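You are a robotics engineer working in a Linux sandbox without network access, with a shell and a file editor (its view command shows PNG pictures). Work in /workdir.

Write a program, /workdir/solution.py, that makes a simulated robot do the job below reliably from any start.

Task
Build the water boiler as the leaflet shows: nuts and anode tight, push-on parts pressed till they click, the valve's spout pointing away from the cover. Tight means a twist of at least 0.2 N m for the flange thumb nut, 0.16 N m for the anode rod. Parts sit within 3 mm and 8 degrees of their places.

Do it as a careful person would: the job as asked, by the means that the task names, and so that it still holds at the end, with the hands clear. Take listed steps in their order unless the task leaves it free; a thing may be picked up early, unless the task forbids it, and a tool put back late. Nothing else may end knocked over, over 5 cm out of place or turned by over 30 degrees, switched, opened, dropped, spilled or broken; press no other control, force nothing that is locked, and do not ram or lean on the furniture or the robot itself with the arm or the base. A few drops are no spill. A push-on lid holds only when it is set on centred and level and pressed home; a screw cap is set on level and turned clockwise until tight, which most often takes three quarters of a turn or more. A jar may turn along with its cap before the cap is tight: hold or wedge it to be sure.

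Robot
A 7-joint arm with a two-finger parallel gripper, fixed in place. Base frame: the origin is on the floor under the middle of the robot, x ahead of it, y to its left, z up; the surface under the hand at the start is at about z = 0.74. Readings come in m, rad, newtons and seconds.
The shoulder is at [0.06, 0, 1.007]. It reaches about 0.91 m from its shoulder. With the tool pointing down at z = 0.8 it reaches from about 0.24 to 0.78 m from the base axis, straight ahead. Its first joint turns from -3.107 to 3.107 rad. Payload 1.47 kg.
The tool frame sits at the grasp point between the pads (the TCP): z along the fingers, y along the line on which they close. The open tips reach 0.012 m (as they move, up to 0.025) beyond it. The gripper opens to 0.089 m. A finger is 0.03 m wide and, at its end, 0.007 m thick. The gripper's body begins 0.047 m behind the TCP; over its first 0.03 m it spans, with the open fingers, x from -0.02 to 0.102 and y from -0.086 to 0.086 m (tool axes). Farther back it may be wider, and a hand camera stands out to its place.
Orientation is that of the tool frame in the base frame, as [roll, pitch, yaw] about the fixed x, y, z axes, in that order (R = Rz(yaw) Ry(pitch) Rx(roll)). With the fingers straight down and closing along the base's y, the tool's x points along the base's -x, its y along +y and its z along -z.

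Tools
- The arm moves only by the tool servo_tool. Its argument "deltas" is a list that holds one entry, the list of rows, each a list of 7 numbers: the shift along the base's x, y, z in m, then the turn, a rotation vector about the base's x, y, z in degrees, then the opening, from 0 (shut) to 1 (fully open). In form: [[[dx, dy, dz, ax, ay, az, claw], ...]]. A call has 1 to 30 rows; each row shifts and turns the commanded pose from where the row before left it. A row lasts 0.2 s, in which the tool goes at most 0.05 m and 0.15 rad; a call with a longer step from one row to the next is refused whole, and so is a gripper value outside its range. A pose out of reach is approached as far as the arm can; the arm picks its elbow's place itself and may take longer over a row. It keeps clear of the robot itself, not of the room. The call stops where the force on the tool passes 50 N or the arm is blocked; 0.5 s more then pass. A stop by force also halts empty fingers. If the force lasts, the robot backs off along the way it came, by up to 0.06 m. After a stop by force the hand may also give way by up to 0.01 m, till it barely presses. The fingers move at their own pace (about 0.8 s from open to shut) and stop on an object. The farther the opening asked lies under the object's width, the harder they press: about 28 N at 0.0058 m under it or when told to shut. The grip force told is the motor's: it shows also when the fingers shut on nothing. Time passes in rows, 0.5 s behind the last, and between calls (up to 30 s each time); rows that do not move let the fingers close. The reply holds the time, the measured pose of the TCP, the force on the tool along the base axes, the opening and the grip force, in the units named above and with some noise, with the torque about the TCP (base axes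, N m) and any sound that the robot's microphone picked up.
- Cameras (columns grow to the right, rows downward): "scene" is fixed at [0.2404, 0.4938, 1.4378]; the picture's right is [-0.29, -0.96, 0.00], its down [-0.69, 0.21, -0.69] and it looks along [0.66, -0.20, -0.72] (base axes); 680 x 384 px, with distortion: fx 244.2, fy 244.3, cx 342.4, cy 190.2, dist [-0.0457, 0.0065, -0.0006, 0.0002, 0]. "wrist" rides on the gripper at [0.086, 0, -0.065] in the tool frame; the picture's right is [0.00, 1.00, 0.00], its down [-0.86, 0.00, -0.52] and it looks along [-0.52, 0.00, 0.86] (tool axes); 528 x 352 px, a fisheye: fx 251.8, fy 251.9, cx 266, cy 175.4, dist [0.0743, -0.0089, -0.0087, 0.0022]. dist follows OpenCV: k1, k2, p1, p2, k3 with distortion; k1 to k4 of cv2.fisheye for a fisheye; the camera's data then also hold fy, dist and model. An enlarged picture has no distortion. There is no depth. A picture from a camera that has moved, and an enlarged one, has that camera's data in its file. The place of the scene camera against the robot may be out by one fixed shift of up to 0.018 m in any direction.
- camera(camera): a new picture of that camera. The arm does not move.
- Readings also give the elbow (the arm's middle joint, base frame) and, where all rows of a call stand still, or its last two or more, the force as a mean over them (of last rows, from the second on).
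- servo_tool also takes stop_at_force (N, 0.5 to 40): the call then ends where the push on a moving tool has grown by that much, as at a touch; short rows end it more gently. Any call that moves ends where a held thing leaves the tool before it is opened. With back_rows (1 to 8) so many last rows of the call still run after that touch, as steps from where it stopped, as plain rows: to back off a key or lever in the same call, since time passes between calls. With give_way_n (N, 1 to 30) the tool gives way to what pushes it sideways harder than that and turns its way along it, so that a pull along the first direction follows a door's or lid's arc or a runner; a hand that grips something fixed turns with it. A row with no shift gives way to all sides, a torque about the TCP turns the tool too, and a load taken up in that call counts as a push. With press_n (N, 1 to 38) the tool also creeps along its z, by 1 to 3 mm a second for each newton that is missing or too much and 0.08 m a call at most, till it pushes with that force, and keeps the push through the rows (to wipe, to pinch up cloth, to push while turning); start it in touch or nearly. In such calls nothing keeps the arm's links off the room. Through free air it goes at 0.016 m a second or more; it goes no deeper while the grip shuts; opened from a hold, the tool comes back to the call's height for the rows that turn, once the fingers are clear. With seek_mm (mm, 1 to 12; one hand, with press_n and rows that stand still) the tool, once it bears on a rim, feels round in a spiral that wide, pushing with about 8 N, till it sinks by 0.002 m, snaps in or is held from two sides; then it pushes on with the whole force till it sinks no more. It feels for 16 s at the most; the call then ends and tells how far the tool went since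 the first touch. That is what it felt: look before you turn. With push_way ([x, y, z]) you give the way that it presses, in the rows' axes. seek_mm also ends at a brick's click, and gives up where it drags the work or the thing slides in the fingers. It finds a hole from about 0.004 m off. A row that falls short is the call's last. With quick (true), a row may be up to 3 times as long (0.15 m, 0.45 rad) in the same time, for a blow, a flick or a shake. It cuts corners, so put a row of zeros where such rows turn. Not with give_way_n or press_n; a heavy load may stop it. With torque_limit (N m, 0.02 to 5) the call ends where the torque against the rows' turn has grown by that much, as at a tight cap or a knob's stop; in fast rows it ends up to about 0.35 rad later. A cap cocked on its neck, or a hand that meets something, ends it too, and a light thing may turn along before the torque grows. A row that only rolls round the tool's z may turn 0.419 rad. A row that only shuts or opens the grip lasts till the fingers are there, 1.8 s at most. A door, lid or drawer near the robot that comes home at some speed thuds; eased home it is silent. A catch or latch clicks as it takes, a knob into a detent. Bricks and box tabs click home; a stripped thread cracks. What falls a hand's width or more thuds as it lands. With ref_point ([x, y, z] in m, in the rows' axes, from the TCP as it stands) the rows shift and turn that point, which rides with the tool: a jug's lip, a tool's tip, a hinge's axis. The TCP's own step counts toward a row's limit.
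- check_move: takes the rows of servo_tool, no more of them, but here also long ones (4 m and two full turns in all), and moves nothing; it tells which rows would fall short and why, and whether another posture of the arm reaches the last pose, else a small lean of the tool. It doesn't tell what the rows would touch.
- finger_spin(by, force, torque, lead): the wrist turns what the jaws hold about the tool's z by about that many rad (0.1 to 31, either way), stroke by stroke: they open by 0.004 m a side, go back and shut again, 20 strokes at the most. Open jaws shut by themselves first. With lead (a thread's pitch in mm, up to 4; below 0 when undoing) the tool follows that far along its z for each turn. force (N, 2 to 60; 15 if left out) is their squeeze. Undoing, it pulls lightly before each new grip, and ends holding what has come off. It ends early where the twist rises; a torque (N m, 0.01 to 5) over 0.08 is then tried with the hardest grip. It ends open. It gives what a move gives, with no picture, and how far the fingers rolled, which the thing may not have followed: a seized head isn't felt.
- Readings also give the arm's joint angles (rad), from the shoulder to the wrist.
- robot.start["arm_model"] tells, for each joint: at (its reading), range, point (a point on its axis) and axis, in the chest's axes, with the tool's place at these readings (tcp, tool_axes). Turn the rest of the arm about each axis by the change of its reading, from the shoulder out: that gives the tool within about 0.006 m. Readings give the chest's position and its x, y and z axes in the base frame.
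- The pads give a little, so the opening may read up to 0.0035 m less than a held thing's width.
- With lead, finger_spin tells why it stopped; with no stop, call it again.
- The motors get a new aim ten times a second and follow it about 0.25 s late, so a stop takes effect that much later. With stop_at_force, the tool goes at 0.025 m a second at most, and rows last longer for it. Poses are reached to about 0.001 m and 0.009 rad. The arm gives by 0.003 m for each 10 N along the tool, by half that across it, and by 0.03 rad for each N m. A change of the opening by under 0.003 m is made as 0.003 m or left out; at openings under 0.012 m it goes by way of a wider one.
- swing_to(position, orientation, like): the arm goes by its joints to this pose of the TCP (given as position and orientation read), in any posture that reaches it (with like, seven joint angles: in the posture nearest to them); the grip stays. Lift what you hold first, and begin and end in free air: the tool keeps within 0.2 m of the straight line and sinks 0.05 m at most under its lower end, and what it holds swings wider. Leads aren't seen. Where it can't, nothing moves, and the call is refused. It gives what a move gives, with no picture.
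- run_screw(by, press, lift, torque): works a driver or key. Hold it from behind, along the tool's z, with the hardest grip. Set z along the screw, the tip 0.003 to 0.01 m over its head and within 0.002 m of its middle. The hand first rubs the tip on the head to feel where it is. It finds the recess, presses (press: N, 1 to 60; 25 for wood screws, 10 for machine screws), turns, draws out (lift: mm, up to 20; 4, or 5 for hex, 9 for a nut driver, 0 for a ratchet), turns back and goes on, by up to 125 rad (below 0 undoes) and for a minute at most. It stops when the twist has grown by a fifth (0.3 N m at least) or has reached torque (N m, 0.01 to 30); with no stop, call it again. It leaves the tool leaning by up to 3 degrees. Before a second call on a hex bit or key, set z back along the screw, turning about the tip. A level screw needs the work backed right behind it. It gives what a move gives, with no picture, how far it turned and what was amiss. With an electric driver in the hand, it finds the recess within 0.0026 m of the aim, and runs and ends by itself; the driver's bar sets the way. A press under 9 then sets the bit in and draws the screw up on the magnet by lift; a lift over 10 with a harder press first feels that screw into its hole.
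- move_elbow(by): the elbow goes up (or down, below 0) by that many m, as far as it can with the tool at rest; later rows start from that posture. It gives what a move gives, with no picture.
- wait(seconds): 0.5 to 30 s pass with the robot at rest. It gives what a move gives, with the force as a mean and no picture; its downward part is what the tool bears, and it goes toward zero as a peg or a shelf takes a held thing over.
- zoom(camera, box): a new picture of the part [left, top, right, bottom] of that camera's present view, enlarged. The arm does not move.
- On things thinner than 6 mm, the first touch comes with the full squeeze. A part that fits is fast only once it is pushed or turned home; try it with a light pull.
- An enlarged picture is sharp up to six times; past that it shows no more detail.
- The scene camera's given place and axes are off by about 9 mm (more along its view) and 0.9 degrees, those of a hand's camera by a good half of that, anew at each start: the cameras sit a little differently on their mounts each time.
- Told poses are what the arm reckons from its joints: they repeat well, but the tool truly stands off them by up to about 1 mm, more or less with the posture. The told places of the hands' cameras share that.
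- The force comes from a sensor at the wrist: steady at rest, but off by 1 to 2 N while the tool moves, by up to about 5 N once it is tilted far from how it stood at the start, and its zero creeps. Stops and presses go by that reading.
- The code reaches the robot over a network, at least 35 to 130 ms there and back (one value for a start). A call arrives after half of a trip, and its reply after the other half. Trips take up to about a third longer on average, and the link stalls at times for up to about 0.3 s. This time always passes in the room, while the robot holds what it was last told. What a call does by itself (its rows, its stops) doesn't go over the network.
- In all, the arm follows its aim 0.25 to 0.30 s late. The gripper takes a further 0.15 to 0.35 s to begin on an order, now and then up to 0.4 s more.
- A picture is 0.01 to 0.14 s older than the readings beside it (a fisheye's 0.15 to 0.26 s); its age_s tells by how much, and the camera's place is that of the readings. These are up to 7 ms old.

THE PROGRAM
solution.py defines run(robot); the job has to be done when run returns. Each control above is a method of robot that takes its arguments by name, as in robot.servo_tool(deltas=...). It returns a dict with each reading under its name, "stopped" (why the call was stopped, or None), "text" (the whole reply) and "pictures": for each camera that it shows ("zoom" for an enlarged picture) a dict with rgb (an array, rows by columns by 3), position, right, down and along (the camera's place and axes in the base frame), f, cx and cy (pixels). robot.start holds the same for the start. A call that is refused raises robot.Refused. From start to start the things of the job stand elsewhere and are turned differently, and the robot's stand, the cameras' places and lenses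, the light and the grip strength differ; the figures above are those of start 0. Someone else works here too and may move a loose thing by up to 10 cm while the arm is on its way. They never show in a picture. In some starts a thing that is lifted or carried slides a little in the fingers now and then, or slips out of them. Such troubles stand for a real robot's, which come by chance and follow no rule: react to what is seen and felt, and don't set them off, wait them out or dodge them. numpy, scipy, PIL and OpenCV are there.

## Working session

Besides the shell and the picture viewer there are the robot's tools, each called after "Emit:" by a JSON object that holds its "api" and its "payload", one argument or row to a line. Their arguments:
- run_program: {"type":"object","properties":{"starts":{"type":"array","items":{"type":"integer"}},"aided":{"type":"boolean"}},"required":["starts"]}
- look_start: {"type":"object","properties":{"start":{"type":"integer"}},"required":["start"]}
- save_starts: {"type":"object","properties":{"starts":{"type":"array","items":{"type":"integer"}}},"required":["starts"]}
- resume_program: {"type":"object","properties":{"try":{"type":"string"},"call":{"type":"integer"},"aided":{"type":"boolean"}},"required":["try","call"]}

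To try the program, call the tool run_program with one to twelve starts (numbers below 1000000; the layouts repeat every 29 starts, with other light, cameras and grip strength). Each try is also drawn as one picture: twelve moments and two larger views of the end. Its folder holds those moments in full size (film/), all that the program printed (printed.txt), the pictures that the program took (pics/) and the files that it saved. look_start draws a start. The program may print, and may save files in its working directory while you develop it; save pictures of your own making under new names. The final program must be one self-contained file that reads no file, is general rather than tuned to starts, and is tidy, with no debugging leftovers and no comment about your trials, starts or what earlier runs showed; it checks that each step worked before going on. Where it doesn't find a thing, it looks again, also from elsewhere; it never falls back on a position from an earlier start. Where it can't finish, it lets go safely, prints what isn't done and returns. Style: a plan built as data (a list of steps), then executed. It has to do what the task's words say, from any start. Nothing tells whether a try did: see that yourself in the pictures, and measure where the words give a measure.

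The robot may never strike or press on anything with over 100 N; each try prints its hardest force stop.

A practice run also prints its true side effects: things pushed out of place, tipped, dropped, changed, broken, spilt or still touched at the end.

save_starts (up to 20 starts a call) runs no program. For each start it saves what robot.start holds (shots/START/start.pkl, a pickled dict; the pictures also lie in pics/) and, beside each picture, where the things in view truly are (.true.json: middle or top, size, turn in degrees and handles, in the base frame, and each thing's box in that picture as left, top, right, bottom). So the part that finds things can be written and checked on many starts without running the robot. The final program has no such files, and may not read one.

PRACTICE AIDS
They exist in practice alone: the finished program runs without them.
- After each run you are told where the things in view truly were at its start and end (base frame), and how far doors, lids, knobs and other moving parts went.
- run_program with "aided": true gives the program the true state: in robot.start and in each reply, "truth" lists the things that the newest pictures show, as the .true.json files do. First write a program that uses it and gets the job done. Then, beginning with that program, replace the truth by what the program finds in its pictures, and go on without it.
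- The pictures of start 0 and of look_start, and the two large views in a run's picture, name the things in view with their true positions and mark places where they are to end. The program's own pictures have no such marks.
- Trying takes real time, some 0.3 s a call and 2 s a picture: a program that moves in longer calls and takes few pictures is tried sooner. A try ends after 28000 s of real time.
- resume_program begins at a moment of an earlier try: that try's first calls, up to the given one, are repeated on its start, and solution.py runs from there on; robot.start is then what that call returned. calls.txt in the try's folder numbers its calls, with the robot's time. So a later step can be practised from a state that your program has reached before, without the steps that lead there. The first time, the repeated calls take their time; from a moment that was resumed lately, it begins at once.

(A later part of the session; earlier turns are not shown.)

```bash
cd /workdir && ls ex; cat > ex/rep253c.py <<'E'
exec(open('ex/rep253b.py').read())
nut=sc.of_kind('nut')[0]; sc.refresh([pc(438)]); rep(438)
B=builder(D,sc); pics=iter([pc(n) for n in (442,446,450,454,462)]); B.view_closely=lambda *a:next(pics)
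nut=min(sc.of_kind('nut'),key=lambda t:norm(t.middle[:2]-[.49,.1])); print(B.study(nut),nut.pose); print(np.array(sc.free_spots(nut)))
def take(t,g):
    a=t.pose@inverse(g.grip); b=shift(z=.025)@g.target@inverse(g.grip); print(g.cost,a[:3,3],a[:3,2],b[:3,3],b[:3,2],K.solve(a),K.solve(b))
    A=B.arm; a=shift(z=.01)@a; A.joints=K.solve(a); A.aim=A.pose=a; A.width=A.opening=g.width; B.held,B.grip=t,g.grip; j=K.solve(b,0)
    for bj in (False,True):
        R=[B.route(j,bu,sc.relief(t),bj) for bu in (0,-.1,.1,-.2)]; print([r[1] for r in R]); poses,cost=min(R,key=lambda r:r[1])
        qs=[K.follow(q,p) for q,p in zip(np.linspace(A.joints,j,len(poses)),poses)] if bj else itertools.accumulate(poses,K.follow,initial=A.joints)
        for p,q in list(zip(poses,qs))[::-3][::-1]: print(p[:3,3].round(3),p[:3,2].round(2),q.round(2),round(norm(K.lag(q,p)[0]),4))
B.take=take; B.set_down=lambda p:0; B.restage(nut)
E
python3 ex/rep253c.py
```

```text
base.py
cal.py
col.py
colplot.py
crops.py
det.py
devrun.py
dims3.py
dims4.py
dims5.py
dims_el.py
dims_parts.py
dims_tank.py
drop.py
e1.py
e2.py
e3.py
e4.py
fa.py
fb.py
hand.py
hook.py
mine.py
mine2.py
plan.py
probe.py
r1.py
r2.py
r3.py
r4.py
rep233.py
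rep233b.py
rep233c.py
rep233d.py
rep233e.py
rep233f.py
rep234.py
rep234b.py
rep253.py
rep253b.py
res.py
s1.py
scn.py
show.py
slips.py
t209.py
t209b.py
t210.py
t_col.py
t_col2.py
t_held.py
t_plan.py
t_route.py
t_stand.py
t_study.py
t_why.py
t_wood.py
tables.py
why.py
x1.py
x2.py
x3.py
x4.py
x5.py
x6.py
x7.py
xlib.py
438 [([0.503, 0.098, 0.753], np.float64(0.86)), ([0.66, 0.091, 0.747], np.float64(0.85)), ([0.352, 0.237, 0.747], np.float64(0.74)), ([0.797, 0.209, 0.747], np.float64(0.69))] [('rack', np.float64(0.66)), ('stand', 0.48)]
True [[ 0.0035 -0.0133 -0.9999  0.5103]
 [ 0.8237  0.567  -0.0046  0.0971]
 [ 0.567  -0.8236  0.013   0.7537]
 [ 0.      0.      0.      1.    ]]
[[0.52 0.1 ]
 [0.62 0.12]
 [0.22 0.5 ]
 [0.42 0.14]
 [0.04 0.56]
 [0.18 0.38]
 [0.12 0.46]
 [0.3  0.26]]
8.61006138370943 [0.4814 0.097  0.7702] [ 0.766   0.0036 -0.6428] [0.5131 0.0855 0.7981] [ 0.272   0.5714 -0.7743] [ 0.4503  0.5854 -0.0049  2.7848  0.3777 -1.0816  0.1128] [-0.0214  0.221   0.0339  2.4086  1.3297  0.6179  0.8546]
[np.float64(0.9402197245300268), np.float64(1.09784701617949), np.float64(0.9706439102716755), np.float64(1.2332764470000868)]
[0.481 0.097 0.816] [ 0.77  0.   -0.64] [ 0.45  0.54 -0.01  2.8   0.39 -1.05  0.1 ] 0.0357
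[0.491 0.044 0.819] [ 0.63 -0.14 -0.76] [ 0.47  0.25 -0.03  2.81  0.64 -0.69  0.04] 0.0429
[0.485 0.009 0.822] [ 0.47 -0.17 -0.87] [ 0.58  0.16 -0.16  2.63  1.32 -0.37 -0.32] 0.042
[ 0.476 -0.     0.823] [ 0.32 -0.09 -0.94] [ 0.58  0.17 -0.25  2.52  1.84 -0.25 -0.55] 0.0589
[0.473 0.015 0.822] [ 0.23  0.1  -0.97] [ 0.54  0.14 -0.26  2.53  2.01 -0.12 -0.39] 0.0884
[0.485 0.048 0.821] [ 0.22  0.33 -0.92] [ 0.28  0.05 -0.12  2.63  1.15  0.2   0.71] 0.066
[0.513 0.085 0.816] [ 0.27  0.57 -0.77] [ 0.22  0.12 -0.2   2.46  1.16  0.59  0.96] 0.0425
[np.float64(0.9402197245300268), np.float64(1.08767040156954), np.float64(0.9706439102716755), np.float64(1.2330962919660855)]
[0.481 0.097 0.816] [ 0.77  0.   -0.64] [ 0.48  0.36 -0.01  2.85  0.44 -0.93  0.04] 0.0001
[0.491 0.044 0.819] [ 0.63 -0.14 -0.76] [ 0.49  0.2  -0.05  2.77  0.79 -0.57 -0.01] 0.0015
[0.485 0.009 0.822] [ 0.47 -0.17 -0.87] [ 0.53  0.14 -0.19  2.71  1.02 -0.34  0.03] 0.0202
[ 0.476 -0.     0.823] [ 0.32 -0.09 -0.94] [ 0.98  0.11 -0.77  2.72  0.57  0.03  0.79] 0.0548
[0.473 0.015 0.822] [ 0.23  0.1  -0.97] [ 0.5  -0.05 -0.49  2.66  0.19  0.3   1.31] 0.008
[0.485 0.048 0.821] [ 0.22  0.33 -0.92] [ 0.12  0.04 -0.08  2.53  0.83  0.46  1.07] 0.0002
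[0.513 0.085 0.816] [ 0.27  0.57 -0.77] [-0.02  0.17  0.03  2.42  1.27  0.63  0.92] 0.0
```

```bash
cd /workdir && cat ex/t_plan.py ex/t_route.py | cut -c1-260; cat src/20_parts.py | sed -n '1,75p'
```

```text
exec(open('dev.py').read())
def lean(a): return round(np.arctan2(a[2,0],-a[2,2])/DEG)
def dry(B,th):
    def take(t,g):
        print('   take',t.kind,'tilt',round(tilt(t.pose)/DEG),'lean',lean(t.pose@inverse(g.grip)),lean(g.target@inverse(g.grip)),'cost %.1f w %.1f'%(g.cost,g.width/MM),(g.grip[:3,3]/MM).round(1),'-> tilt',round(tilt(g.target)/DEG),'z',round(apply(g.target,t.sh
    def down(t): B.held.pose=shift(z=TABLE_Z-apply(t,B.held.shape.skin)[:,2].min())@t; B.held=None
    B.travel=lambda g:(_ for _ in ()).throw(Trouble(f'draw out lean {lean(g)}'))
    B.take,B.set_down,B.locate=take,down,lambda t,*a:True; t0=time.time()
    try: B.fetch(next(s for s in PLAN if s.part==th.kind),th)
    except Trouble as e: print('   ',e,'%.0fs'%(time.time()-t0))
if __name__=='__main__':
  for a in sys.argv[1:]:
    run,s,n,*f=a.split(':'); D=studies(run,s); r,sc,th,P=state(D,int(n),'study'); th.pose,th.trust=r['pose'],r['trust']
    if f: th.pose=end_over_end(th.shape,th.pose)
    print(a,th.kind); dry(builder(D,sc),th)
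exec(open('dev.py').read())
D=studies('023','2'); r,sc,th,P=state(D,504,'study'); th.pose,th.trust=r['pose'],r['trust']; B=builder(D,sc)
T={n:(p,q) for n,t,p,q,f,w,ff in D['trace']}
B.held=th; B.grip=inverse(T[512][0])@th.pose; B.span=.0292; a=B.arm; a.width=.0287; a.opening=.021
a.aim=a.pose=T[519][0]; a.joints=T[519][1]; rel=sc.relief(th)
def glide(*poses,**k):
    for p in poses: print(p[:3,3].round(3),p[:3,2].round(2),round(rel.room(apply(p@B.grip,th.shape.skin),2).min()/MM), a.kinematics.solve(p,0) is not None)
    a.aim=poses[-1]; print()
B.glide=glide; a.raise_elbow=lambda:0; B.look_at_held=lambda:sys.exit()
B.put_aside()
# ---------------------------------------------------------------- the hand

def tip_depth(width):
    """How far the finger tips reach beyond the TCP; they swing on an arc as they close."""
    return np.sqrt(0.055 ** 2 - (width / 2 - 0.009) ** 2) - 0.0299


def hand_solids(width):
    """The fingers, knuckles, body, camera and wrist in the tool frame, at an opening."""
    half, tip = width / MM / 2, tip_depth(width) / MM
    solids = []
    for s in (-1, 1):
        solids += [Block("finger", (-16.2, s * (half - 0.2), tip - 43), (16.2, s * (half + 7.2), tip + 0.2)),
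                   Block("finger", (-10, s * half, tip - 43), (10, s * (half + 14), tip - 9)),
                   Block("link", (-15, s * (half + 1), tip - 75), (15, s * (half + 21), tip - 39)),
                   Block("link", (-10, s * (half + 10), -85), (10, s * (half + 35), tip - 50)),
                   Block("link", (-9, s * 50, -90), (9, s * (half * 0.65 + 58), tip - 62))]
    return solids + [Block("body", (-20, -52, -100), (32, 52, -47)), Block("body", (-38, -52, -190), (38, 52, -100)),
                     Block("body", (-58, -19, -122), (-30, 19, -82)), Block("unseen", (38, -8, -130), (80, 8, -90)),
                     Block("unseen", (72, -17, -102), (112, 17, -62)), rod("unseen", 43, -300, -190)]


class Hand:
    """The hand at an opening: what its camera sees of it, and points on its tips, fingers and the rest."""

    def __init__(self, width):
        solids = hand_solids(width)
        self.shape = Shape(*[s for s in solids if s.colour != "unseen"])
        self.fingers = np.vstack([s.skin(4 * MM) for s in solids if s.colour == "finger"])
        self.rest = np.vstack([s.skin(11 * MM) for s in solids if s.colour != "finger"])
        self.tips = np.array([(x, side * (width / 2 + y), tip_depth(width))
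                              for x in np.linspace(-16, 16, 9) * MM for y in (0, 7 * MM) for side in (-1, 1)])


def hand_at(width, known=functools.lru_cache(maxsize=200)(Hand)):
    return known(round(2 * width / MM) * MM / 2)


# ---------------------------------------------------------------- the things on the table

FLANGE, ANODE_BOSS, LAMP_HOLDER, HOT_PIPE, COLD_PIPE = (-70, 0), (52, 20), (52, -60), (122, 50), (122, -50)
BOLT_SQUARE = [(-42, -42), (42, 42), (-42, 42), (42, -42)]
STUDS = [(FLANGE[0] + x, FLANGE[1] + y) for x, y in BOLT_SQUARE]

SHAPES = {
    "tank": Shape(
        Block("white", (-160, -90, 0), (160, 90, 100), 24.7), hole(20.7, 100, at(*FLANGE)),
        tube("steel", 30.9, 33.8, 100.15, 105, at(*FLANGE)),
        tube("steel", 8.4, 13.9, 100.15, 107, at(*ANODE_BOSS)), hole(8.3, 106.8, at(*ANODE_BOSS)),
        tube("black", 7, 9.9, 100.15, 110, at(*LAMP_HOLDER)), hole(6.9, 109.8, at(*LAMP_HOLDER), "black"),
        *[rod("copper", 9.9, 100.15, 134, at(*pipe), (0, 1.6)) for pipe in (HOT_PIPE, COLD_PIPE)],
        *[rod("steel", 6.8, 100.15, 112.3, at(*stud)) for stud in STUDS],
        *[rod("steel", 3.95, 112.45, 144, at(*stud), (0, 1)) for stud in STUDS]),
    "gasket": Shape(tube("black", 21.55, 28.9, 0, 12, None, (0, 1.9))),
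    "element": Shape(
        Block("steel", (-56, -56, 69.3), (56, 56, 72.3)), rod("copper", 17, 0, 69.1), rod("brass", 16.9, 72.45, 94.3),
        hole(3.7, 94.3), *[hole(4.8, 72.3, at(*bolt)) for bolt in BOLT_SQUARE]),
    "bush": Shape(tube("brown", 4.9, 8.85, 0.3, 12)),
    "nut": Shape(tube("brass", 4.4, 13.3, 4.4, 14), tube("brass", 4.4, 8, 0, 4.25), hole(4.3, 13.8)),
    "anode": Shape(rod("zinc", 7.5, 0, 76, None, (1.5, 0)), rod("brass", 14.6, 76.15, 89)),
    "thermostat": Shape(rod("copper", 3, 0, 85, None, (1, 0)), rod("grey", 18.5, 85.15, 105, None, (0, 1)),
                        rod("steel", 3.7, 105.15, 137, None, (0, 0.8))),
    "anode cap": Shape(cup("green", 15.3, 23, 19, 26, (1.5, 1.8))),
    "cover": Shape(Block("grey", (-62.8, -62.8, 0), (62.8, 62.8, 64.5)), rod("grey", 24, 64.65, 78), hole(5.6, 78)),
    "lamp": Shape(rod("black", 5.5, 0, 10, None, (1, 0)), rod("orange", 8.8, 10.15, 25, None, (0, 3))),
    "knob": Shape(cup("black", 4, 11, 17.1, 18, (1.8, 2.7))),
    "blue collar": Shape(tube("blue", 10.8, 18, 0, 11, None, (0.9, 1))),
    "red collar": Shape(tube("red", 10.8, 18, 0, 11, None, (0.9, 1))),
    "pipe cap": Shape(cup("white", 10.3, 19, 15.1, 26, (2, 3))),
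    "valve": Shape(rod("brass", 15, 0, 42, None, (0, 1.5)), rod("black", 10.9, 42.15, 56, None, (0, 2)),
                   rod("brass", 4.4, 14, 30, at(0, 0, 31.5) @ turn(y=90 * DEG))),
    "rack": Shape(Block("wood", (-89, -27.5, 0), (89, 27.5, 90)),
                  hole(3.5, 90, at(-59.4, 0)), hole(8, 90, at(5.4, 0)), hole(6, 90, at(62.4, 0))),
    "stand": Shape(Block("wood", (-50, -50, 0), (50, 50, 75)), hole(20, 75)),
    "leaflet": Shape(Block("white", (0, -211, 0), (1.5, 211, 300), place=turn(y=25 * DEG)),
```

```bash
cd /workdir && cat > ex/sim.py <<'E'
exec(open('dev.py').read())
import multiprocessing as mp
WENT=np.array([.002,.047,.012,.029,.135,.056,.057,.123,.052,.046,.023,.045,.021,.021,.006,.009,.043,.018,.052,.065,.03,.054,.062,.048,.008,.145,.022,.022,.029,.054,.003,.008,.037,.049,.039,.052,.028,.014,.024,.009,.029,.047,.055,.019,.12,.001,.028,.048,.09,.028,.075,.013,.051,.05,.1,.2,.25])
def poff(i): return np.mean(np.arccos(np.clip(i/WENT,-1,1)))/np.pi if i>0 else .7
def layouts():
    out={}
    for d in sorted(glob.glob('keep/0*_start*')):
        if os.path.exists(d+'/rec.pkl') and d[5:8] in('027','028','032','035','041','047'): out[int(d.split('start')[1])%29]=d
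    return out
def fresh(d,upto=0):
    D=pickle.load(open(d+'/rec.pkl','rb')); r=next(r for r in D['rec'] if 'things' in r)
    sc=Scene(D['shoulder']); sc.set_table(D['corners']); sc.things=[Thing(k,SHAPES[k],p,t) for k,p,t in r['things']]; sc.tank=sc.things[0]
    B=builder(D,sc); A=B.arm; K=A.kinematics; A.joints=K.reading.copy(); A.aim=A.pose=K.forward(A.joints)[0]; A.width=A.opening=.0887; A.clicks=0; B.pushed_on=[]; B.loose=0
    B.log=[]; B.expo=0; B.nj=0; B.path=[]
    def rec(p):
        if B.held:
            m=apply(p@B.grip,B.held.shape.middle); dt=.2*max(1,np.ceil(norm(p[:3,3]-A.aim[:3,3])/.03),np.ceil(norm(turn_between(A.aim,p))/.14)); i=sc.inland[tuple(cell_of(m))]
            B.path.append((dt,i,m[2]-.74))
        A.aim=A.pose=p
    def cruise(*poses):
        for p in poses:
            for _ in range(3): A.joints=K.follow(A.joints,p)
            rec(p)
        return True
    def swing_along(poses,qs):
        B.nj+=1; miss=max(norm(K.lag(K.follow(q,p),p)[0]) for p,q in zip(poses,qs)); B.log.append(f'J{"h" if B.held else ""}({miss:.3f})')
        for p in poses: rec(p)
        A.joints=K.follow(qs[-1],poses[-1]); return True
    def put(p): A.aim=A.pose=p; q=K.solve(p,0); A.joints=A.joints if q is None else q
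    def take(t,g):
        a=t.pose@inverse(g.grip); put(shift(z=.01)@a); A.width=A.opening=g.width; B.held,B.grip,B.span=t,g.grip,g.width; B.path=[]; B.g=g
    def done(tag,target):
        P=np.array(B.path); e=sum(dt*poff(i) for dt,i,h in P)/P[:,0].sum(); B.expo+=e
        m=apply(target,B.held.shape.middle)
        B.log.append(f'{tag}[c{B.g.cost:.1f} t{tilt(target)/DEG:.0f} r{B.polar(m)[0]:.2f} in{sc.inland[tuple(cell_of(m))]:.2f} min{P[:,1].min():.2f} h{P[:,2].max():.2f} e{100*e:.0f}]')
    def down(t):
        B.travel(shift(z=.025)@t@inverse(B.grip)); done('R:'+B.held.kind[:5],t); B.held.pose=shift(z=TABLE_Z-apply(t,B.held.shape.skin)[:,2].min())@t; B.held=None
    def draw_out(t): raise Trouble('DRAW')
    B.cruise,B.swing_along,B.take,B.set_down,B.locate,B.draw_out=cruise,swing_along,take,down,lambda t,*a:True,draw_out; A.raise_elbow=lambda *a:0
    def book(s,t): sc.things.remove(t); sc.tank.shape=sc.tank.shape.joined(t.shape,s.pose(s.home))
    def step(s,t):
        B.log=[]
        try:
            if s.part=='cover': B.clear_round_tank(s)
            target=B.fetch(s,t); B.travel(sc.tank.pose@s.pose(s.entry+HOVER,B.turn_on_tank(s,target))@inverse(B.grip)); done('P',target)
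        except Trouble as e: B.log.append('TROUBLE '+str(e))
        B.held=None; book(s,t); return ' '.join(B.log)
    B.step=step
    for s in PLAN[:upto]: book(s,max(sc.of_kind(s.part),key=lambda t:t.trust))
    return B
def whole(a):
    l,d=a; B=fresh(d); out=[]
    for s in PLAN:
        t=max(B.scene.of_kind(s.part),key=lambda t:t.trust)
        if not t.trust: B.scene.things.remove(t); continue
        e=B.expo; o=B.step(s,t); out.append((l,s.part,B.expo-e,o))
    return out
def toppled(a):
    l,d=a; rng=np.random.default_rng(l); out=[]
    for k in (6,rng.choice([12,14,15,18])):
        B=fresh(d,k); s=PLAN[k]; t=max(B.scene.of_kind(s.part),key=lambda t:t.trust)
        if t.pose is None: continue
        t.pose=standing_at(*t.middle[:2],yaw=rng.uniform(0,6.3))@resting(t.shape,(180,0)); o=B.step(s,t); out.append((l,s.part,B.expo,o))
    return out
if __name__=='__main__' and len(sys.argv)>2:
    cv2.setNumThreads(1); L=sorted(layouts().items()); L=[x for x in L if len(sys.argv)<4 or str(x[0]) in sys.argv[3:]]
    with mp.Pool(2) as p: R=sum(p.map(globals()[sys.argv[1]],L,1),[])
    open(f'data/sim_{sys.argv[1]}_{sys.argv[2]}.txt','w').write(''.join(f'{l} {k} {100*e:.0f} {o}\n' for l,k,e,o in R))
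    print(len(L),'expo/layout',sum(r[2] for r in R)/len(L),'carries',sum(r[3].count('[') for r in R),'troubles',sum('TROUBLE' in r[3] for r in R),'by joints',sum(r[3].count('Jh') for r in R))
E
time python3 ex/sim.py whole base; sort -k3 -n -r -t' ' data/sim_whole_base.txt | awk '$3>12' | head -40 | cut -c1-200
```

```text
Still running in the background as job /tmp/bash_jobs.1000/b5fd83da2c32 (pid 17284).
```

```bash
cd /workdir && cat /tmp/bash_jobs.1000/b5fd83da2c32/stdout | head -1; cat /tmp/bash_jobs.1000/b5fd83da2c32/stderr | tail -5; grep "R:" data/sim_whole_base.txt | cut -c1-200; grep TROUBLE data/sim_whole_base.txt | cut -c1-200
```

```text
real	16m19.878s
user	27m14.116s
sys	0m2.200s
sort: cannot read: data/sim_whole_base.txt: No such file or directory
grep: data/sim_whole_base.txt: No such file or directory
grep: data/sim_whole_base.txt: No such file or directory
```

```bash
cd /workdir && head -40 /tmp/bash_jobs.1000/b5fd83da2c32/stderr | cut -c1-200
```

```text
Traceback (most recent call last):
  File "/workdir/ex/sim.py", line 67, in <module>
    with mp.Pool(2) as p: R=sum(p.map(globals()[sys.argv[1]],L,1),[])
                            ~~~^^^^^^^^^^^^^^^^^^^^^^^^^^^^^^^^^^^^^^
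TypeError: can only concatenate list (not "NoneType") to list

real	16m19.878s
user	27m14.116s
sys	0m2.200s
sort: cannot read: data/sim_whole_base.txt: No such file or directory
```

```bash
cd /workdir && sed -n 50,66p ex/sim.py | cut -c1-120; time python3 -c "
exec(open('ex/sim.py').read())
L=layouts(); print(sorted(L))
r=whole((28,L[28])); print(type(r))
for x in r: print(x)"
```

```text
    return B
def whole(a):
    l,d=a; B=fresh(d); out=[]
    for s in PLAN:
        t=max(B.scene.of_kind(s.part),key=lambda t:t.trust)
        if not t.trust: B.scene.things.remove(t); continue
        e=B.expo; o=B.step(s,t); out.append((l,s.part,B.expo-e,o))
    return out
def toppled(a):
    l,d=a; rng=np.random.default_rng(l); out=[]
    for k in (6,rng.choice([12,14,15,18])):
        B=fresh(d,k); s=PLAN[k]; t=max(B.scene.of_kind(s.part),key=lambda t:t.trust)
        if t.pose is None: continue
        t.pose=standing_at(*t.middle[:2],yaw=rng.uniform(0,6.3))@resting(t.shape,(180,0)); o=B.step(s,t); out.append((l,
    return out
if __name__=='__main__' and len(sys.argv)>2:
    cv2.setNumThreads(1); L=sorted(layouts().items()); L=[x for x in L if len(sys.argv)<4 or str(x[0]) in sys.argv[3:]]
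[0, 1, 2, 3, 4, 5, 6, 7, 8, 9, 10, 11, 12, 13, 14, 15, 16, 17, 18, 19, 20, 21, 22, 23, 24, 25, 26, 27, 28]
<class 'list'>
(28, 'gasket', np.float64(0.006477859833585923), 'P[c3.2 t0 r0.48 in0.22 min0.12 h0.16 e1]')
(28, 'element', np.float64(0.002134472546323943), 'P[c0.6 t0 r0.48 in0.22 min0.16 h0.21 e0]')
(28, 'bush', np.float64(0.06351636817063487), 'P[c1.7 t0 r0.45 in0.18 min0.02 h0.17 e6]')
(28, 'bush', np.float64(0.009078490266756695), 'P[c3.7 t0 r0.51 in0.26 min0.10 h0.17 e1]')
(28, 'bush', np.float64(0.0), 'P[c1.2 t0 r0.53 in0.26 min0.26 h0.17 e0]')
(28, 'bush', np.float64(0.0014229107999558649), 'P[c1.1 t0 r0.43 in0.18 min0.18 h0.17 e0]')
(28, 'nut', np.float64(0.0014332616145974197), 'P[c0.9 t0 r0.45 in0.18 min0.18 h0.17 e0]')
(28, 'nut', np.float64(0.0), 'P[c0.9 t0 r0.51 in0.26 min0.26 h0.17 e0]')
(28, 'nut', np.float64(0.0009620989433745814), 'P[c1.8 t0 r0.53 in0.26 min0.20 h0.17 e0]')
(28, 'nut', np.float64(0.0007409486437264245), 'P[c2.3 t0 r0.43 in0.18 min0.18 h0.17 e0]')
(28, 'anode', np.float64(0.007948402637925303), 'R:anode[c2.0 t85 r0.43 in0.11 min0.11 h0.11 e0] P[c4.4 t0 r0.49 in0.24 min0.11 h0.19 e0]')
(28, 'thermostat', np.float64(0.049528025641626824), 'R:therm[c1.1 t90 r0.43 in0.11 min0.04 h0.08 e5] P[c4.5 t0 r0.48 in0.22 min0.11 h0.23 e0]')
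(28, 'anode cap', np.float64(0.01384431518055404), 'P[c0.8 t0 r0.49 in0.24 min0.08 h0.22 e1]')
(28, 'cover', np.float64(0.000603911851998068), 'P[c0.8 t0 r0.48 in0.22 min0.22 h0.25 e0]')
(28, 'lamp', np.float64(0.03131021997344802), 'R:lamp[c1.9 t90 r0.46 in0.07 min0.07 h0.11 e1] P[c5.2 t0 r0.41 in0.16 min0.07 h0.16 e2]')
(28, 'knob', np.float64(0.01563764532213044), 'P[c2.1 t0 r0.48 in0.22 min0.06 h0.22 e2]')
(28, 'blue collar', np.float64(0.0008625990004940132), 'P[c2.4 t0 r0.43 in0.17 min0.17 h0.18 e0]')
(28, 'red collar', np.float64(0.011509883448337505), 'P[c2.2 t0 r0.53 in0.27 min0.09 h0.18 e1]')
(28, 'pipe cap', np.float64(0.0056788558039891635), 'P[c0.7 t0 r0.53 in0.27 min0.06 h0.19 e1]')
(28, 'valve', np.float64(0.005216914733526701), 'R:valve[c6.9 t0 r0.57 in0.17 min0.17 h0.08 e0] P[c0.9 t0 r0.43 in0.17 min0.17 h0.24 e0]')
real	0m56.652s
user	0m56.370s
sys	0m0.220s
```

```bash
cd /workdir && python3 - <<'E'
from ed import *
import inspect; print(inspect.getsource(sub)); print(inspect.getsource(swap))
s=open('ex/sim.py').read()
s=s.replace("'041','047'): out[","'041','047') and any('things' in r for r in pickle.load(open(d+'/rec.pkl','rb'))['rec']): out[")
s=s.replace("def whole(a):\n    l,d=a; B=fresh(d); out=[]\n    for s in PLAN:\n","def whole(a):\n    l,d=a; B=fresh(d); out=[]\n    for s in PLAN:\n")
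open('ex/sim.py','w').write(s)
E
python3 -c "
exec(open('ex/sim.py').read())
print(layouts())" | cut -c1-900
```

```text
def sub(p,*pairs):
    s=open(p).read()
    for a,b in pairs:
        assert s.count(a)==1,(p,a,s.count(a)); s=s.replace(a,b)
    open(p,'w').write(s)

def swap(p,start,end,new):
    s=open(p).read(); i=s.index(start); j=s.index(end,i+1) if end else len(s); open(p,'w').write(s[:i]+new+s[j:])

{0: 'keep/035_start203', 7: 'keep/027_start123', 9: 'keep/047_start241', 10: 'keep/047_start242', 11: 'keep/047_start243', 12: 'keep/047_start244', 13: 'keep/047_start245', 14: 'keep/047_start246', 18: 'keep/041_start221', 20: 'keep/041_start223', 21: 'keep/041_start224', 24: 'keep/041_start227', 1: 'keep/047_start262', 2: 'keep/047_start263', 3: 'keep/035_start206', 4: 'keep/035_start207', 5: 'keep/035_start208', 6: 'keep/035_start209', 8: 'keep/035_start211', 15: 'keep/047_start247', 16: 'keep/047_start248', 17: 'keep/047_start249', 19: 'keep/041_start222', 22: 'keep/041_start225', 23: 'keep/041_start226', 25: 'keep/041_start228', 26: 'keep/047_start258', 27: 'keep/032_start201', 28: 'keep/032_start202'}
```

```bash
cd /workdir && python3 - <<'E'
from ed import *
sub('src/65_scene.py',
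('''    def of_kind(self, kind):''','''    def brink(self, points):
        """How much is risked by letting a part fall at each point: 1 at the table's edge, and 0 well within it."""
        return np.maximum(1 - self.inland[tuple(cell_of(points).T)] / 0.17, 0) ** 2

    def of_kind(self, kind):'''),
('''        """Places on the table that are easy to reach, have room all round and lie far from shunned things, the best first."""''',
 '''        """Places that are easy to reach, have room all round and lie far from the edge and shunned things, the best first."""'''),
('''- 0.5) - 0.08, 0) * 6)''','''- 0.5) - 0.08, 0) * 6 + 3 * self.brink(places))'''))
sub('src/75_pilot.py',
('''        places = poses[:, :2, 3]
        risk = (np.maximum(0.15 - self.scene.inland[tuple(cell_of(places).T)], 0)
                + np.maximum(norm(places - self.scene.shoulder[:2]) - 0.6, 0)).mean() if self.held else 0
        return poses, poses[:, 2, 3].mean() + 0.4 * abs(bulge) + risk
''','''        places, height = poses[:, :2, 3], poses[:, 2, 3].mean()
        risks = self.scene.brink(places) + np.maximum(norm(places - self.scene.shoulder[:2]) - 0.6, 0)
        return poses, np.inf if height > 1.45 else height + 0.4 * abs(bulge) + bool(self.held) * risks.mean()
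'''),
("if cost > 1.45 or would_flip","if np.isinf(cost) or would_flip"))
sub('src/80_build.py',
('''            for row in sorted(range(len(spots)), key=lambda row: costs[row].min()):''',
 '''            for row in sorted(range(len(spots)), key=lambda row: costs[row].min() + 6 * self.scene.brink(spots[row])):'''))
E
(python3 ex/sim.py whole new > data/o_new.txt 2>&1; mv src src_tmp; cp -r src_048 src; (python3 ex/sim.py whole base > data/o_base.txt 2>&1 &) ; sleep 8; rm -r src; mv src_tmp src) > /dev/null 2>&1 &
sleep 570; cat data/o_new.txt
```

```text
(no output)
```

```bash
cd /workdir && for i in $(seq 56); do [ -s data/o_new.txt ] && break; sleep 10; done; cat data/o_new.txt; grep "R:" data/sim_whole_new.txt | cut -c1-200; grep TROUBLE data/sim_whole_new.txt | cut -c1-200
```

```text
29 expo/layout 0.12226773422020668 carries 692 troubles 1 by joints 1
0 thermostat 0 R:therm[c2.7 t90 r0.58 in0.27 min0.27 h0.16 e0] P[c3.9 t0 r0.46 in0.24 min0.24 h0.23 e0]
0 valve 1 R:valve[c4.7 t0 r0.54 in0.18 min0.17 h0.08 e1] P[c0.7 t0 r0.40 in0.19 min0.18 h0.24 e0]
1 bush 0 R:bush[c8.0 t0 r0.51 in0.18 min0.18 h0.14 e0] P[c1.1 t0 r0.54 in0.29 min0.18 h0.17 e0]
1 anode 0 R:anode[c2.9 t85 r0.56 in0.15 min0.15 h0.12 e0] P[c3.6 t0 r0.53 in0.26 min0.15 h0.20 e0]
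1 thermostat 1 R:therm[c1.7 t90 r0.67 in0.22 min0.08 h0.18 e1] P[c3.9 t0 r0.50 in0.25 min0.22 h0.23 e0]
1 lamp 1 R:lamp[c0.8 t90 r0.58 in0.30 min0.10 h0.20 e0] P[c5.3 t0 r0.45 in0.18 min0.18 h0.22 e0]
1 valve 0 R:valve[c5.4 t0 r0.56 in0.22 min0.22 h0.08 e0] P[c0.8 t0 r0.49 in0.19 min0.19 h0.24 e0]
2 gasket 1 R:gaske[c4.2 t0 r0.53 in0.18 min0.17 h0.11 e0] P[c3.7 t0 r0.51 in0.24 min0.18 h0.16 e0]
2 thermostat 1 R:therm[c3.0 t90 r0.78 in0.19 min0.05 h0.15 e1] P[c4.0 t0 r0.51 in0.24 min0.19 h0.23 e0]
2 lamp 0 R:lamp[c1.1 t90 r0.56 in0.23 min0.23 h0.18 e0] P[c6.2 t0 r0.47 in0.19 min0.19 h0.21 e0]
2 valve 2 R:valve[c1.5 t90 r0.59 in0.16 min0.10 h0.06 e1] R:valve[c4.6 t0 r0.58 in0.16 min0.16 h0.08 e1] P[c0.7 t0 r0.50 in0.20 min0.16 h0.24 e0]
3 anode 0 R:anode[c1.9 t85 r0.44 in0.17 min0.17 h0.15 e0] P[c4.0 t0 r0.47 in0.24 min0.17 h0.19 e0]
3 thermostat 1 R:therm[c0.7 t90 r0.45 in0.17 min0.11 h0.18 e0] P[c4.1 t0 r0.44 in0.22 min0.17 h0.23 e0]
3 lamp 0 R:lamp[c2.7 t90 r0.58 in0.35 min0.25 h0.10 e0] P[c5.2 t0 r0.40 in0.16 min0.16 h0.20 e0]
3 valve 1 R:valve[c1.8 t90 r0.51 in0.26 min0.10 h0.13 e1] R:valve[c4.6 t0 r0.52 in0.27 min0.26 h0.08 e0] P[c0.7 t0 r0.44 in0.18 min0.18 h0.18 e0]
4 nut 0 R:nut[c9.8 t0 r0.51 in0.18 min0.17 h0.11 e0] P[c1.6 t0 r0.59 in0.28 min0.18 h0.17 e0]
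4 anode 0 R:anode[c1.0 t85 r0.62 in0.18 min0.18 h0.17 e0] P[c3.7 t0 r0.58 in0.31 min0.18 h0.20 e0]
4 thermostat 0 R:therm[c1.5 t90 r0.62 in0.18 min0.18 h0.18 e0] P[c4.2 t0 r0.60 in0.31 min0.17 h0.23 e0]
4 lamp 1 R:lamp[c1.2 t90 r0.60 in0.16 min0.14 h0.08 e1] P[c6.1 t0 r0.51 in0.23 min0.16 h0.14 e1]
4 valve 1 R:valve[c7.8 t0 r0.58 in0.16 min0.16 h0.08 e0] P[c0.8 t0 r0.50 in0.22 min0.16 h0.18 e1]
5 anode 0 R:anode[c3.2 t85 r0.57 in0.22 min0.22 h0.13 e0] P[c5.0 t0 r0.44 in0.26 min0.22 h0.17 e0]
5 thermostat 0 R:therm[c2.2 t90 r0.66 in0.21 min0.21 h0.12 e0] P[c3.7 t0 r0.43 in0.24 min0.21 h0.23 e0]
5 lamp 0 R:lamp[c0.9 t90 r0.57 in0.29 min0.29 h0.12 e0] P[c5.0 t0 r0.36 in0.18 min0.18 h0.19 e0]
5 valve 1 R:valve[c4.6 t0 r0.49 in0.18 min0.13 h0.08 e1] P[c0.8 t0 r0.38 in0.19 min0.18 h0.24 e0]
6 anode 0 R:anode[c0.7 t85 r0.53 in0.17 min0.17 h0.17 e0] P[c3.9 t0 r0.53 in0.24 min0.17 h0.20 e0]
6 thermostat 0 R:therm[c1.0 t90 r0.65 in0.18 min0.18 h0.16 e0] P[c4.0 t0 r0.51 in0.22 min0.18 h0.23 e0]
6 lamp 1 R:lamp[c0.9 t90 r0.50 in0.15 min0.15 h0.12 e0] P[c6.3 t0 r0.45 in0.16 min0.15 h0.16 e1]
6 valve 1 R:valve[c4.5 t0 r0.57 in0.17 min0.17 h0.07 e1] P[c0.7 t0 r0.47 in0.17 min0.17 h0.24 e0]
7 anode 0 R:anode[c3.2 t85 r0.61 in0.23 min0.23 h0.11 e0] P[c3.6 t0 r0.46 in0.27 min0.23 h0.19 e0]
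7 thermostat 0 R:therm[c2.0 t90 r0.65 in0.19 min0.19 h0.12 e0] P[c3.8 t0 r0.46 in0.25 min0.19 h0.23 e0]
7 valve 0 R:valve[c4.8 t0 r0.57 in0.24 min0.24 h0.14 e0] P[c0.7 t0 r0.39 in0.20 min0.20 h0.21 e0]
8 lamp 0 R:lamp[c1.0 t90 r0.56 in0.27 min0.15 h0.16 e0] P[c5.9 t0 r0.60 in0.33 min0.27 h0.16 e0]
8 valve 1 R:valve[c4.8 t0 r0.53 in0.18 min0.13 h0.08 e1] P[c0.7 t0 r0.60 in0.35 min0.18 h0.18 e0]
9 thermostat 0 R:therm[c1.0 t90 r0.70 in0.19 min0.19 h0.10 e0] P[c4.0 t0 r0.51 in0.25 min0.19 h0.23 e0]
9 valve 3 R:valve[c2.4 t90 r0.58 in0.17 min0.07 h0.06 e2] R:valve[c4.7 t0 r0.57 in0.16 min0.16 h0.08 e0] P[c0.7 t0 r0.44 in0.20 min0.16 h0.24 e0]
10 thermostat 0 R:therm[c2.1 t90 r0.60 in0.17 min0.17 h0.16 e0] P[c3.6 t0 r0.33 in0.14 min0.14 h0.23 e0]
10 lamp 0 R:lamp[c1.1 t90 r0.54 in0.36 min0.31 h0.12 e0] P[c5.8 t0 r0.46 in0.28 min0.28 h0.16 e0]
10 valve 1 R:valve[c1.0 t90 r0.42 in0.24 min0.12 h0.06 e1] R:valve[c4.4 t0 r0.41 in0.23 min0.23 h0.08 e0] P[c0.9 t0 r0.52 in0.35 min0.23 h0.18 e0]
11 anode 0 R:anode[c2.9 t85 r0.68 in0.21 min0.21 h0.06 e0] P[c3.6 t0 r0.43 in0.24 min0.21 h0.19 e0]
11 thermostat 0 R:therm[c1.0 t90 r0.71 in0.19 min0.19 h0.11 e0] P[c4.2 t0 r0.31 in0.12 min0.12 h0.23 e0]
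11 lamp 0 R:lamp[c1.9 t90 r0.57 in0.35 min0.20 h0.11 e0] P[c5.6 t0 r0.44 in0.24 min0.24 h0.16 e0]
11 valve 2 R:valve[c1.0 t90 r0.56 in0.16 min0.14 h0.06 e1] R:valve[c4.3 t0 r0.57 in0.17 min0.16 h0.08 e1] P[c0.6 t0 r0.51 in0.32 min0.17 h0.18 e0]
12 anode 0 R:anode[c3.5 t85 r0.64 in0.16 min0.16 h0.12 e0] P[c3.6 t0 r0.47 in0.25 min0.16 h0.19 e0]
12 thermostat 0 R:therm[c1.2 t90 r0.67 in0.23 min0.22 h0.09 e0] P[c4.3 t0 r0.49 in0.25 min0.23 h0.23 e0]
12 lamp 0 R:lamp[c1.0 t90 r0.62 in0.16 min0.16 h0.05 e0] P[c6.0 t0 r0.39 in0.17 min0.16 h0.16 e0]
12 valve 2 R:valve[c1.1 t90 r0.52 in0.16 min0.08 h0.13 e1] R:valve[c4.6 t0 r0.53 in0.16 min0.16 h0.08 e1] P[c0.8 t0 r0.40 in0.18 min0.16 h0.24 e0]
13 thermostat 0 R:therm[c2.9 t90 r0.61 in0.26 min0.15 h0.18 e0] P[c4.0 t0 r0.51 in0.22 min0.22 h0.23 e0]
13 lamp 2 R:lamp[c0.9 t90 r0.55 in0.16 min0.13 h0.05 e1] P[c5.2 t0 r0.46 in0.16 min0.16 h0.16 e1]
13 valve 1 R:valve[c5.1 t0 r0.52 in0.16 min0.13 h0.08 e1] P[c0.8 t0 r0.49 in0.17 min0.16 h0.24 e0]
14 thermostat 1 R:therm[c5.4 t90 r0.67 in0.16 min0.09 h0.18 e1] P[c3.6 t0 r0.43 in0.23 min0.16 h0.23 e0]
14 lamp 0 R:lamp[c1.6 t90 r0.56 in0.32 min0.32 h0.06 e0] P[c5.3 t0 r0.38 in0.17 min0.17 h0.19 e0]
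14 valve 2 R:valve[c1.8 t90 r0.43 in0.16 min0.08 h0.13 e1] R:valve[c4.4 t0 r0.44 in0.16 min0.16 h0.08 e1] P[c0.8 t0 r0.42 in0.18 min0.16 h0.24 e0]
15 thermostat 0 R:therm[c2.4 t90 r0.57 in0.32 min0.32 h0.06 e0] P[c4.0 t0 r0.37 in0.22 min0.22 h0.23 e0]
15 lamp 0 R:lamp[c4.2 t90 r0.58 in0.32 min0.32 h0.06 e0] P[c5.6 t0 r0.34 in0.16 min0.16 h0.16 e0]
15 valve 1 R:valve[c4.4 t0 r0.54 in0.17 min0.14 h0.08 e1] P[c0.7 t0 r0.38 in0.18 min0.17 h0.18 e0]
16 anode 1 R:anode[c1.3 t85 r0.49 in0.17 min0.07 h0.17 e1] P[c4.0 t0 r0.46 in0.26 min0.17 h0.20 e0]
16 thermostat 0 R:therm[c2.1 t90 r0.69 in0.17 min0.17 h0.12 e0] P[c4.1 t0 r0.43 in0.23 min0.17 h0.23 e0]
16 lamp 0 R:lamp[c1.7 t90 r0.58 in0.35 min0.32 h0.11 e0] P[c5.8 t0 r0.39 in0.18 min0.17 h0.19 e0]
16 valve 2 R:valve[c4.6 t0 r0.43 in0.16 min0.07 h0.08 e2] P[c0.8 t0 r0.43 in0.19 min0.16 h0.24 e0]
17 anode 0 R:anode[c1.7 t85 r0.58 in0.17 min0.17 h0.16 e0] P[c3.5 t0 r0.48 in0.25 min0.17 h0.20 e0]
17 thermostat 0 R:therm[c1.0 t90 r0.59 in0.15 min0.15 h0.17 e0] P[c3.7 t0 r0.45 in0.24 min0.15 h0.23 e0]
17 lamp 0 R:lamp[c2.2 t90 r0.48 in0.24 min0.17 h0.15 e0] P[c5.8 t0 r0.40 in0.17 min0.17 h0.22 e0]
17 valve 0 R:valve[c5.3 t0 r0.58 in0.29 min0.29 h0.08 e0] P[c0.7 t0 r0.43 in0.17 min0.17 h0.19 e0]
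18 anode 2 R:anode[c2.5 t85 r0.58 in0.17 min0.02 h0.17 e2] P[c3.6 t0 r0.42 in0.23 min0.17 h0.19 e0]
18 thermostat 0 R:therm[c0.9 t90 r0.63 in0.30 min0.30 h0.06 e0] P[c4.0 t0 r0.42 in0.24 min0.24 h0.23 e0]
18 cover 0 R:lamp[c10.6 t90 r0.48 in0.18 min0.17 h0.18 e0] P[c0.8 t0 r0.42 in0.24 min0.24 h0.25 e0]
18 valve 2 R:valve[c4.8 t0 r0.48 in0.18 min0.04 h0.08 e1] P[c0.8 t0 r0.51 in0.30 min0.18 h0.18 e0]
19 anode 0 R:anode[c0.8 t85 r0.59 in0.34 min0.25 h0.12 e0] P[c3.9 t0 r0.41 in0.22 min0.22 h0.19 e0]
19 thermostat 1 R:therm[c1.8 t90 r0.59 in0.34 min0.07 h0.12 e1] P[c4.0 t0 r0.41 in0.21 min0.21 h0.23 e0]
19 lamp 0 R:lamp[c1.5 t90 r0.58 in0.34 min0.18 h0.11 e0] P[c5.7 t0 r0.33 in0.14 min0.14 h0.16 e0]
19 valve 3 R:valve[c5.4 t0 r0.58 in0.18 min0.07 h0.08 e3] P[c0.7 t0 r0.35 in0.15 min0.15 h0.24 e0]
20 anode 0 R:anode[c3.2 t85 r0.59 in0.34 min0.26 h0.12 e0] P[c4.4 t0 r0.41 in0.23 min0.23 h0.19 e0]
20 thermostat 0 R:therm[c0.7 t90 r0.59 in0.34 min0.31 h0.12 e0] P[c3.6 t0 r0.30 in0.11 min0.11 h0.23 e0]
20 lamp 1 R:lamp[c0.9 t90 r0.42 in0.16 min0.16 h0.05 e1] P[c5.2 t0 r0.43 in0.24 min0.16 h0.14 e1]
20 valve 1 R:valve[c4.6 t0 r0.57 in0.24 min0.16 h0.07 e1] P[c0.6 t0 r0.50 in0.31 min0.24 h0.18 e0]
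21 thermostat 0 R:therm[c3.2 t90 r0.74 in0.19 min0.19 h0.11 e0] P[c3.9 t0 r0.51 in0.22 min0.19 h0.23 e0]
21 lamp 1 R:lamp[c2.2 t90 r0.72 in0.14 min0.14 h0.06 e1] P[c5.1 t0 r0.46 in0.17 min0.14 h0.16 e0]
21 valve 3 R:valve[c5.3 t0 r0.53 in0.17 min0.07 h0.11 e2] P[c0.7 t0 r0.49 in0.17 min0.17 h0.24 e0]
22 anode 0 R:anode[c2.7 t85 r0.42 in0.16 min0.16 h0.12 e0] P[c5.1 t0 r0.50 in0.30 min0.16 h0.19 e0]
22 thermostat 0 R:therm[c2.1 t90 r0.69 in0.28 min0.18 h0.12 e0] P[c4.1 t0 r0.39 in0.20 min0.20 h0.23 e0]
22 lamp 1 R:lamp[c1.3 t90 r0.40 in0.16 min0.09 h0.05 e1] P[c5.8 t0 r0.53 in0.34 min0.16 h0.19 e0]
22 valve 4 R:valve[c4.6 t0 r0.46 in0.18 min0.02 h0.08 e4] P[c0.6 t0 r0.59 in0.32 min0.18 h0.18 e0]
23 bush 0 R:bush[c5.3 t0 r0.50 in0.16 min0.16 h0.08 e0] P[c1.1 t0 r0.69 in0.32 min0.16 h0.17 e0]
23 anode 0 R:anode[c1.0 t85 r0.71 in0.20 min0.18 h0.06 e0] P[c3.6 t0 r0.52 in0.24 min0.20 h0.17 e0]
23 thermostat 0 R:therm[c1.9 t90 r0.72 in0.18 min0.18 h0.12 e0] P[c3.5 t0 r0.65 in0.36 min0.18 h0.23 e0]
23 lamp 1 R:lamp[c1.5 t90 r0.52 in0.18 min0.11 h0.16 e1] P[c5.3 t0 r0.53 in0.23 min0.18 h0.14 e0]
23 valve 2 R:valve[c1.1 t90 r0.59 in0.17 min0.17 h0.06 e0] R:valve[c4.4 t0 r0.57 in0.16 min0.16 h0.08 e1] P[c0.6 t0 r0.45 in0.16 min0.16 h0.18 e1]
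24 anode 0 R:anode[c3.4 t85 r0.59 in0.19 min0.19 h0.13 e0] P[c3.6 t0 r0.40 in0.25 min0.19 h0.20 e0]
24 lamp 1 R:lamp[c2.4 t90 r0.43 in0.22 min0.08 h0.21 e1] P[c5.4 t0 r0.33 in0.17 min0.17 h0.22 e0]
24 valve 2 R:valve[c4.6 t0 r0.43 in0.17 min0.06 h0.08 e1] P[c0.7 t0 r0.36 in0.18 min0.17 h0.24 e0]
25 bush 0 R:bush[c4.0 t0 r0.58 in0.21 min0.21 h0.05 e0] P[c1.1 t0 r0.67 in0.31 min0.21 h0.17 e0]
25 anode 1 R:anode[c2.9 t85 r0.67 in0.16 min0.06 h0.16 e1] P[c3.9 t0 r0.51 in0.25 min0.16 h0.17 e0]
25 lamp 0 R:lamp[c2.1 t90 r0.54 in0.25 min0.25 h0.19 e0] P[c6.0 t0 r0.51 in0.25 min0.25 h0.15 e0]
25 valve 1 R:valve[c4.4 t0 r0.57 in0.16 min0.15 h0.07 e1] P[c1.3 t0 r0.43 in0.17 min0.16 h0.18 e1]
26 lamp 1 R:lamp[c1.3 t90 r0.48 in0.16 min0.16 h0.11 e0] P[c5.8 t0 r0.40 in0.16 min0.16 h0.16 e1]
26 valve 2 R:valve[c1.7 t90 r0.58 in0.16 min0.14 h0.06 e1] R:valve[c4.9 t0 r0.57 in0.17 min0.16 h0.08 e0] P[c0.8 t0 r0.43 in0.17 min0.17 h0.24 e0]
27 anode 0 R:anode[c4.0 t85 r0.51 in0.18 min0.18 h0.13 e0] P[c3.9 t0 r0.44 in0.26 min0.18 h0.17 e0]
27 thermostat 1 R:therm[c2.6 t90 r0.51 in0.18 min0.10 h0.18 e1] P[c4.3 t0 r0.42 in0.24 min0.18 h0.23 e0]
27 lamp 0 R:lamp[c1.1 t90 r0.60 in0.31 min0.20 h0.12 e0] P[c5.2 t0 r0.36 in0.18 min0.18 h0.16 e0]
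27 valve 2 R:valve[c4.4 t0 r0.49 in0.16 min0.06 h0.08 e2] P[c0.8 t0 r0.39 in0.19 min0.16 h0.24 e0]
28 anode 0 R:anode[c2.5 t85 r0.48 in0.15 min0.15 h0.12 e0] P[c4.3 t0 r0.49 in0.24 min0.15 h0.19 e0]
28 thermostat 2 R:therm[c2.5 t90 r0.67 in0.14 min0.04 h0.18 e2] P[c3.9 t0 r0.48 in0.22 min0.14 h0.23 e0]
28 lamp 0 R:lamp[c1.9 t90 r0.56 in0.18 min0.18 h0.12 e0] P[c5.9 t0 r0.41 in0.16 min0.16 h0.22 e0]
28 valve 1 R:valve[c6.9 t0 r0.57 in0.17 min0.17 h0.08 e0] P[c0.9 t0 r0.43 in0.17 min0.17 h0.24 e0]
9 anode 0 TROUBLE DRAW
```

```bash
cd /workdir && sleep 15; grep -c brink src/*.py | grep -v ":0"; for i in $(seq 55); do [ -s data/o_base.txt ] && break; sleep 10; done; cat data/o_base.txt
```

```text
src/65_scene.py:2
src/75_pilot.py:1
src/80_build.py:1
```

```bash
cd /workdir && for i in $(seq 56); do [ -s data/o_base.txt ] && break; sleep 10; done; cat data/o_base.txt; grep TROUBLE data/sim_whole_base.txt; grep Jh data/sim_whole_*.txt | cut -c1-220
```

```text
29 expo/layout 0.15996640666390355 carries 692 troubles 1 by joints 1
9 anode 0 TROUBLE DRAW
data/sim_whole_base.txt:21 anode 0 Jh(0.120) P[c5.6 t0 r0.54 in0.24 min0.09 h0.39 e0]
data/sim_whole_new.txt:21 anode 0 Jh(0.120) P[c5.6 t0 r0.54 in0.24 min0.09 h0.39 e0]
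```

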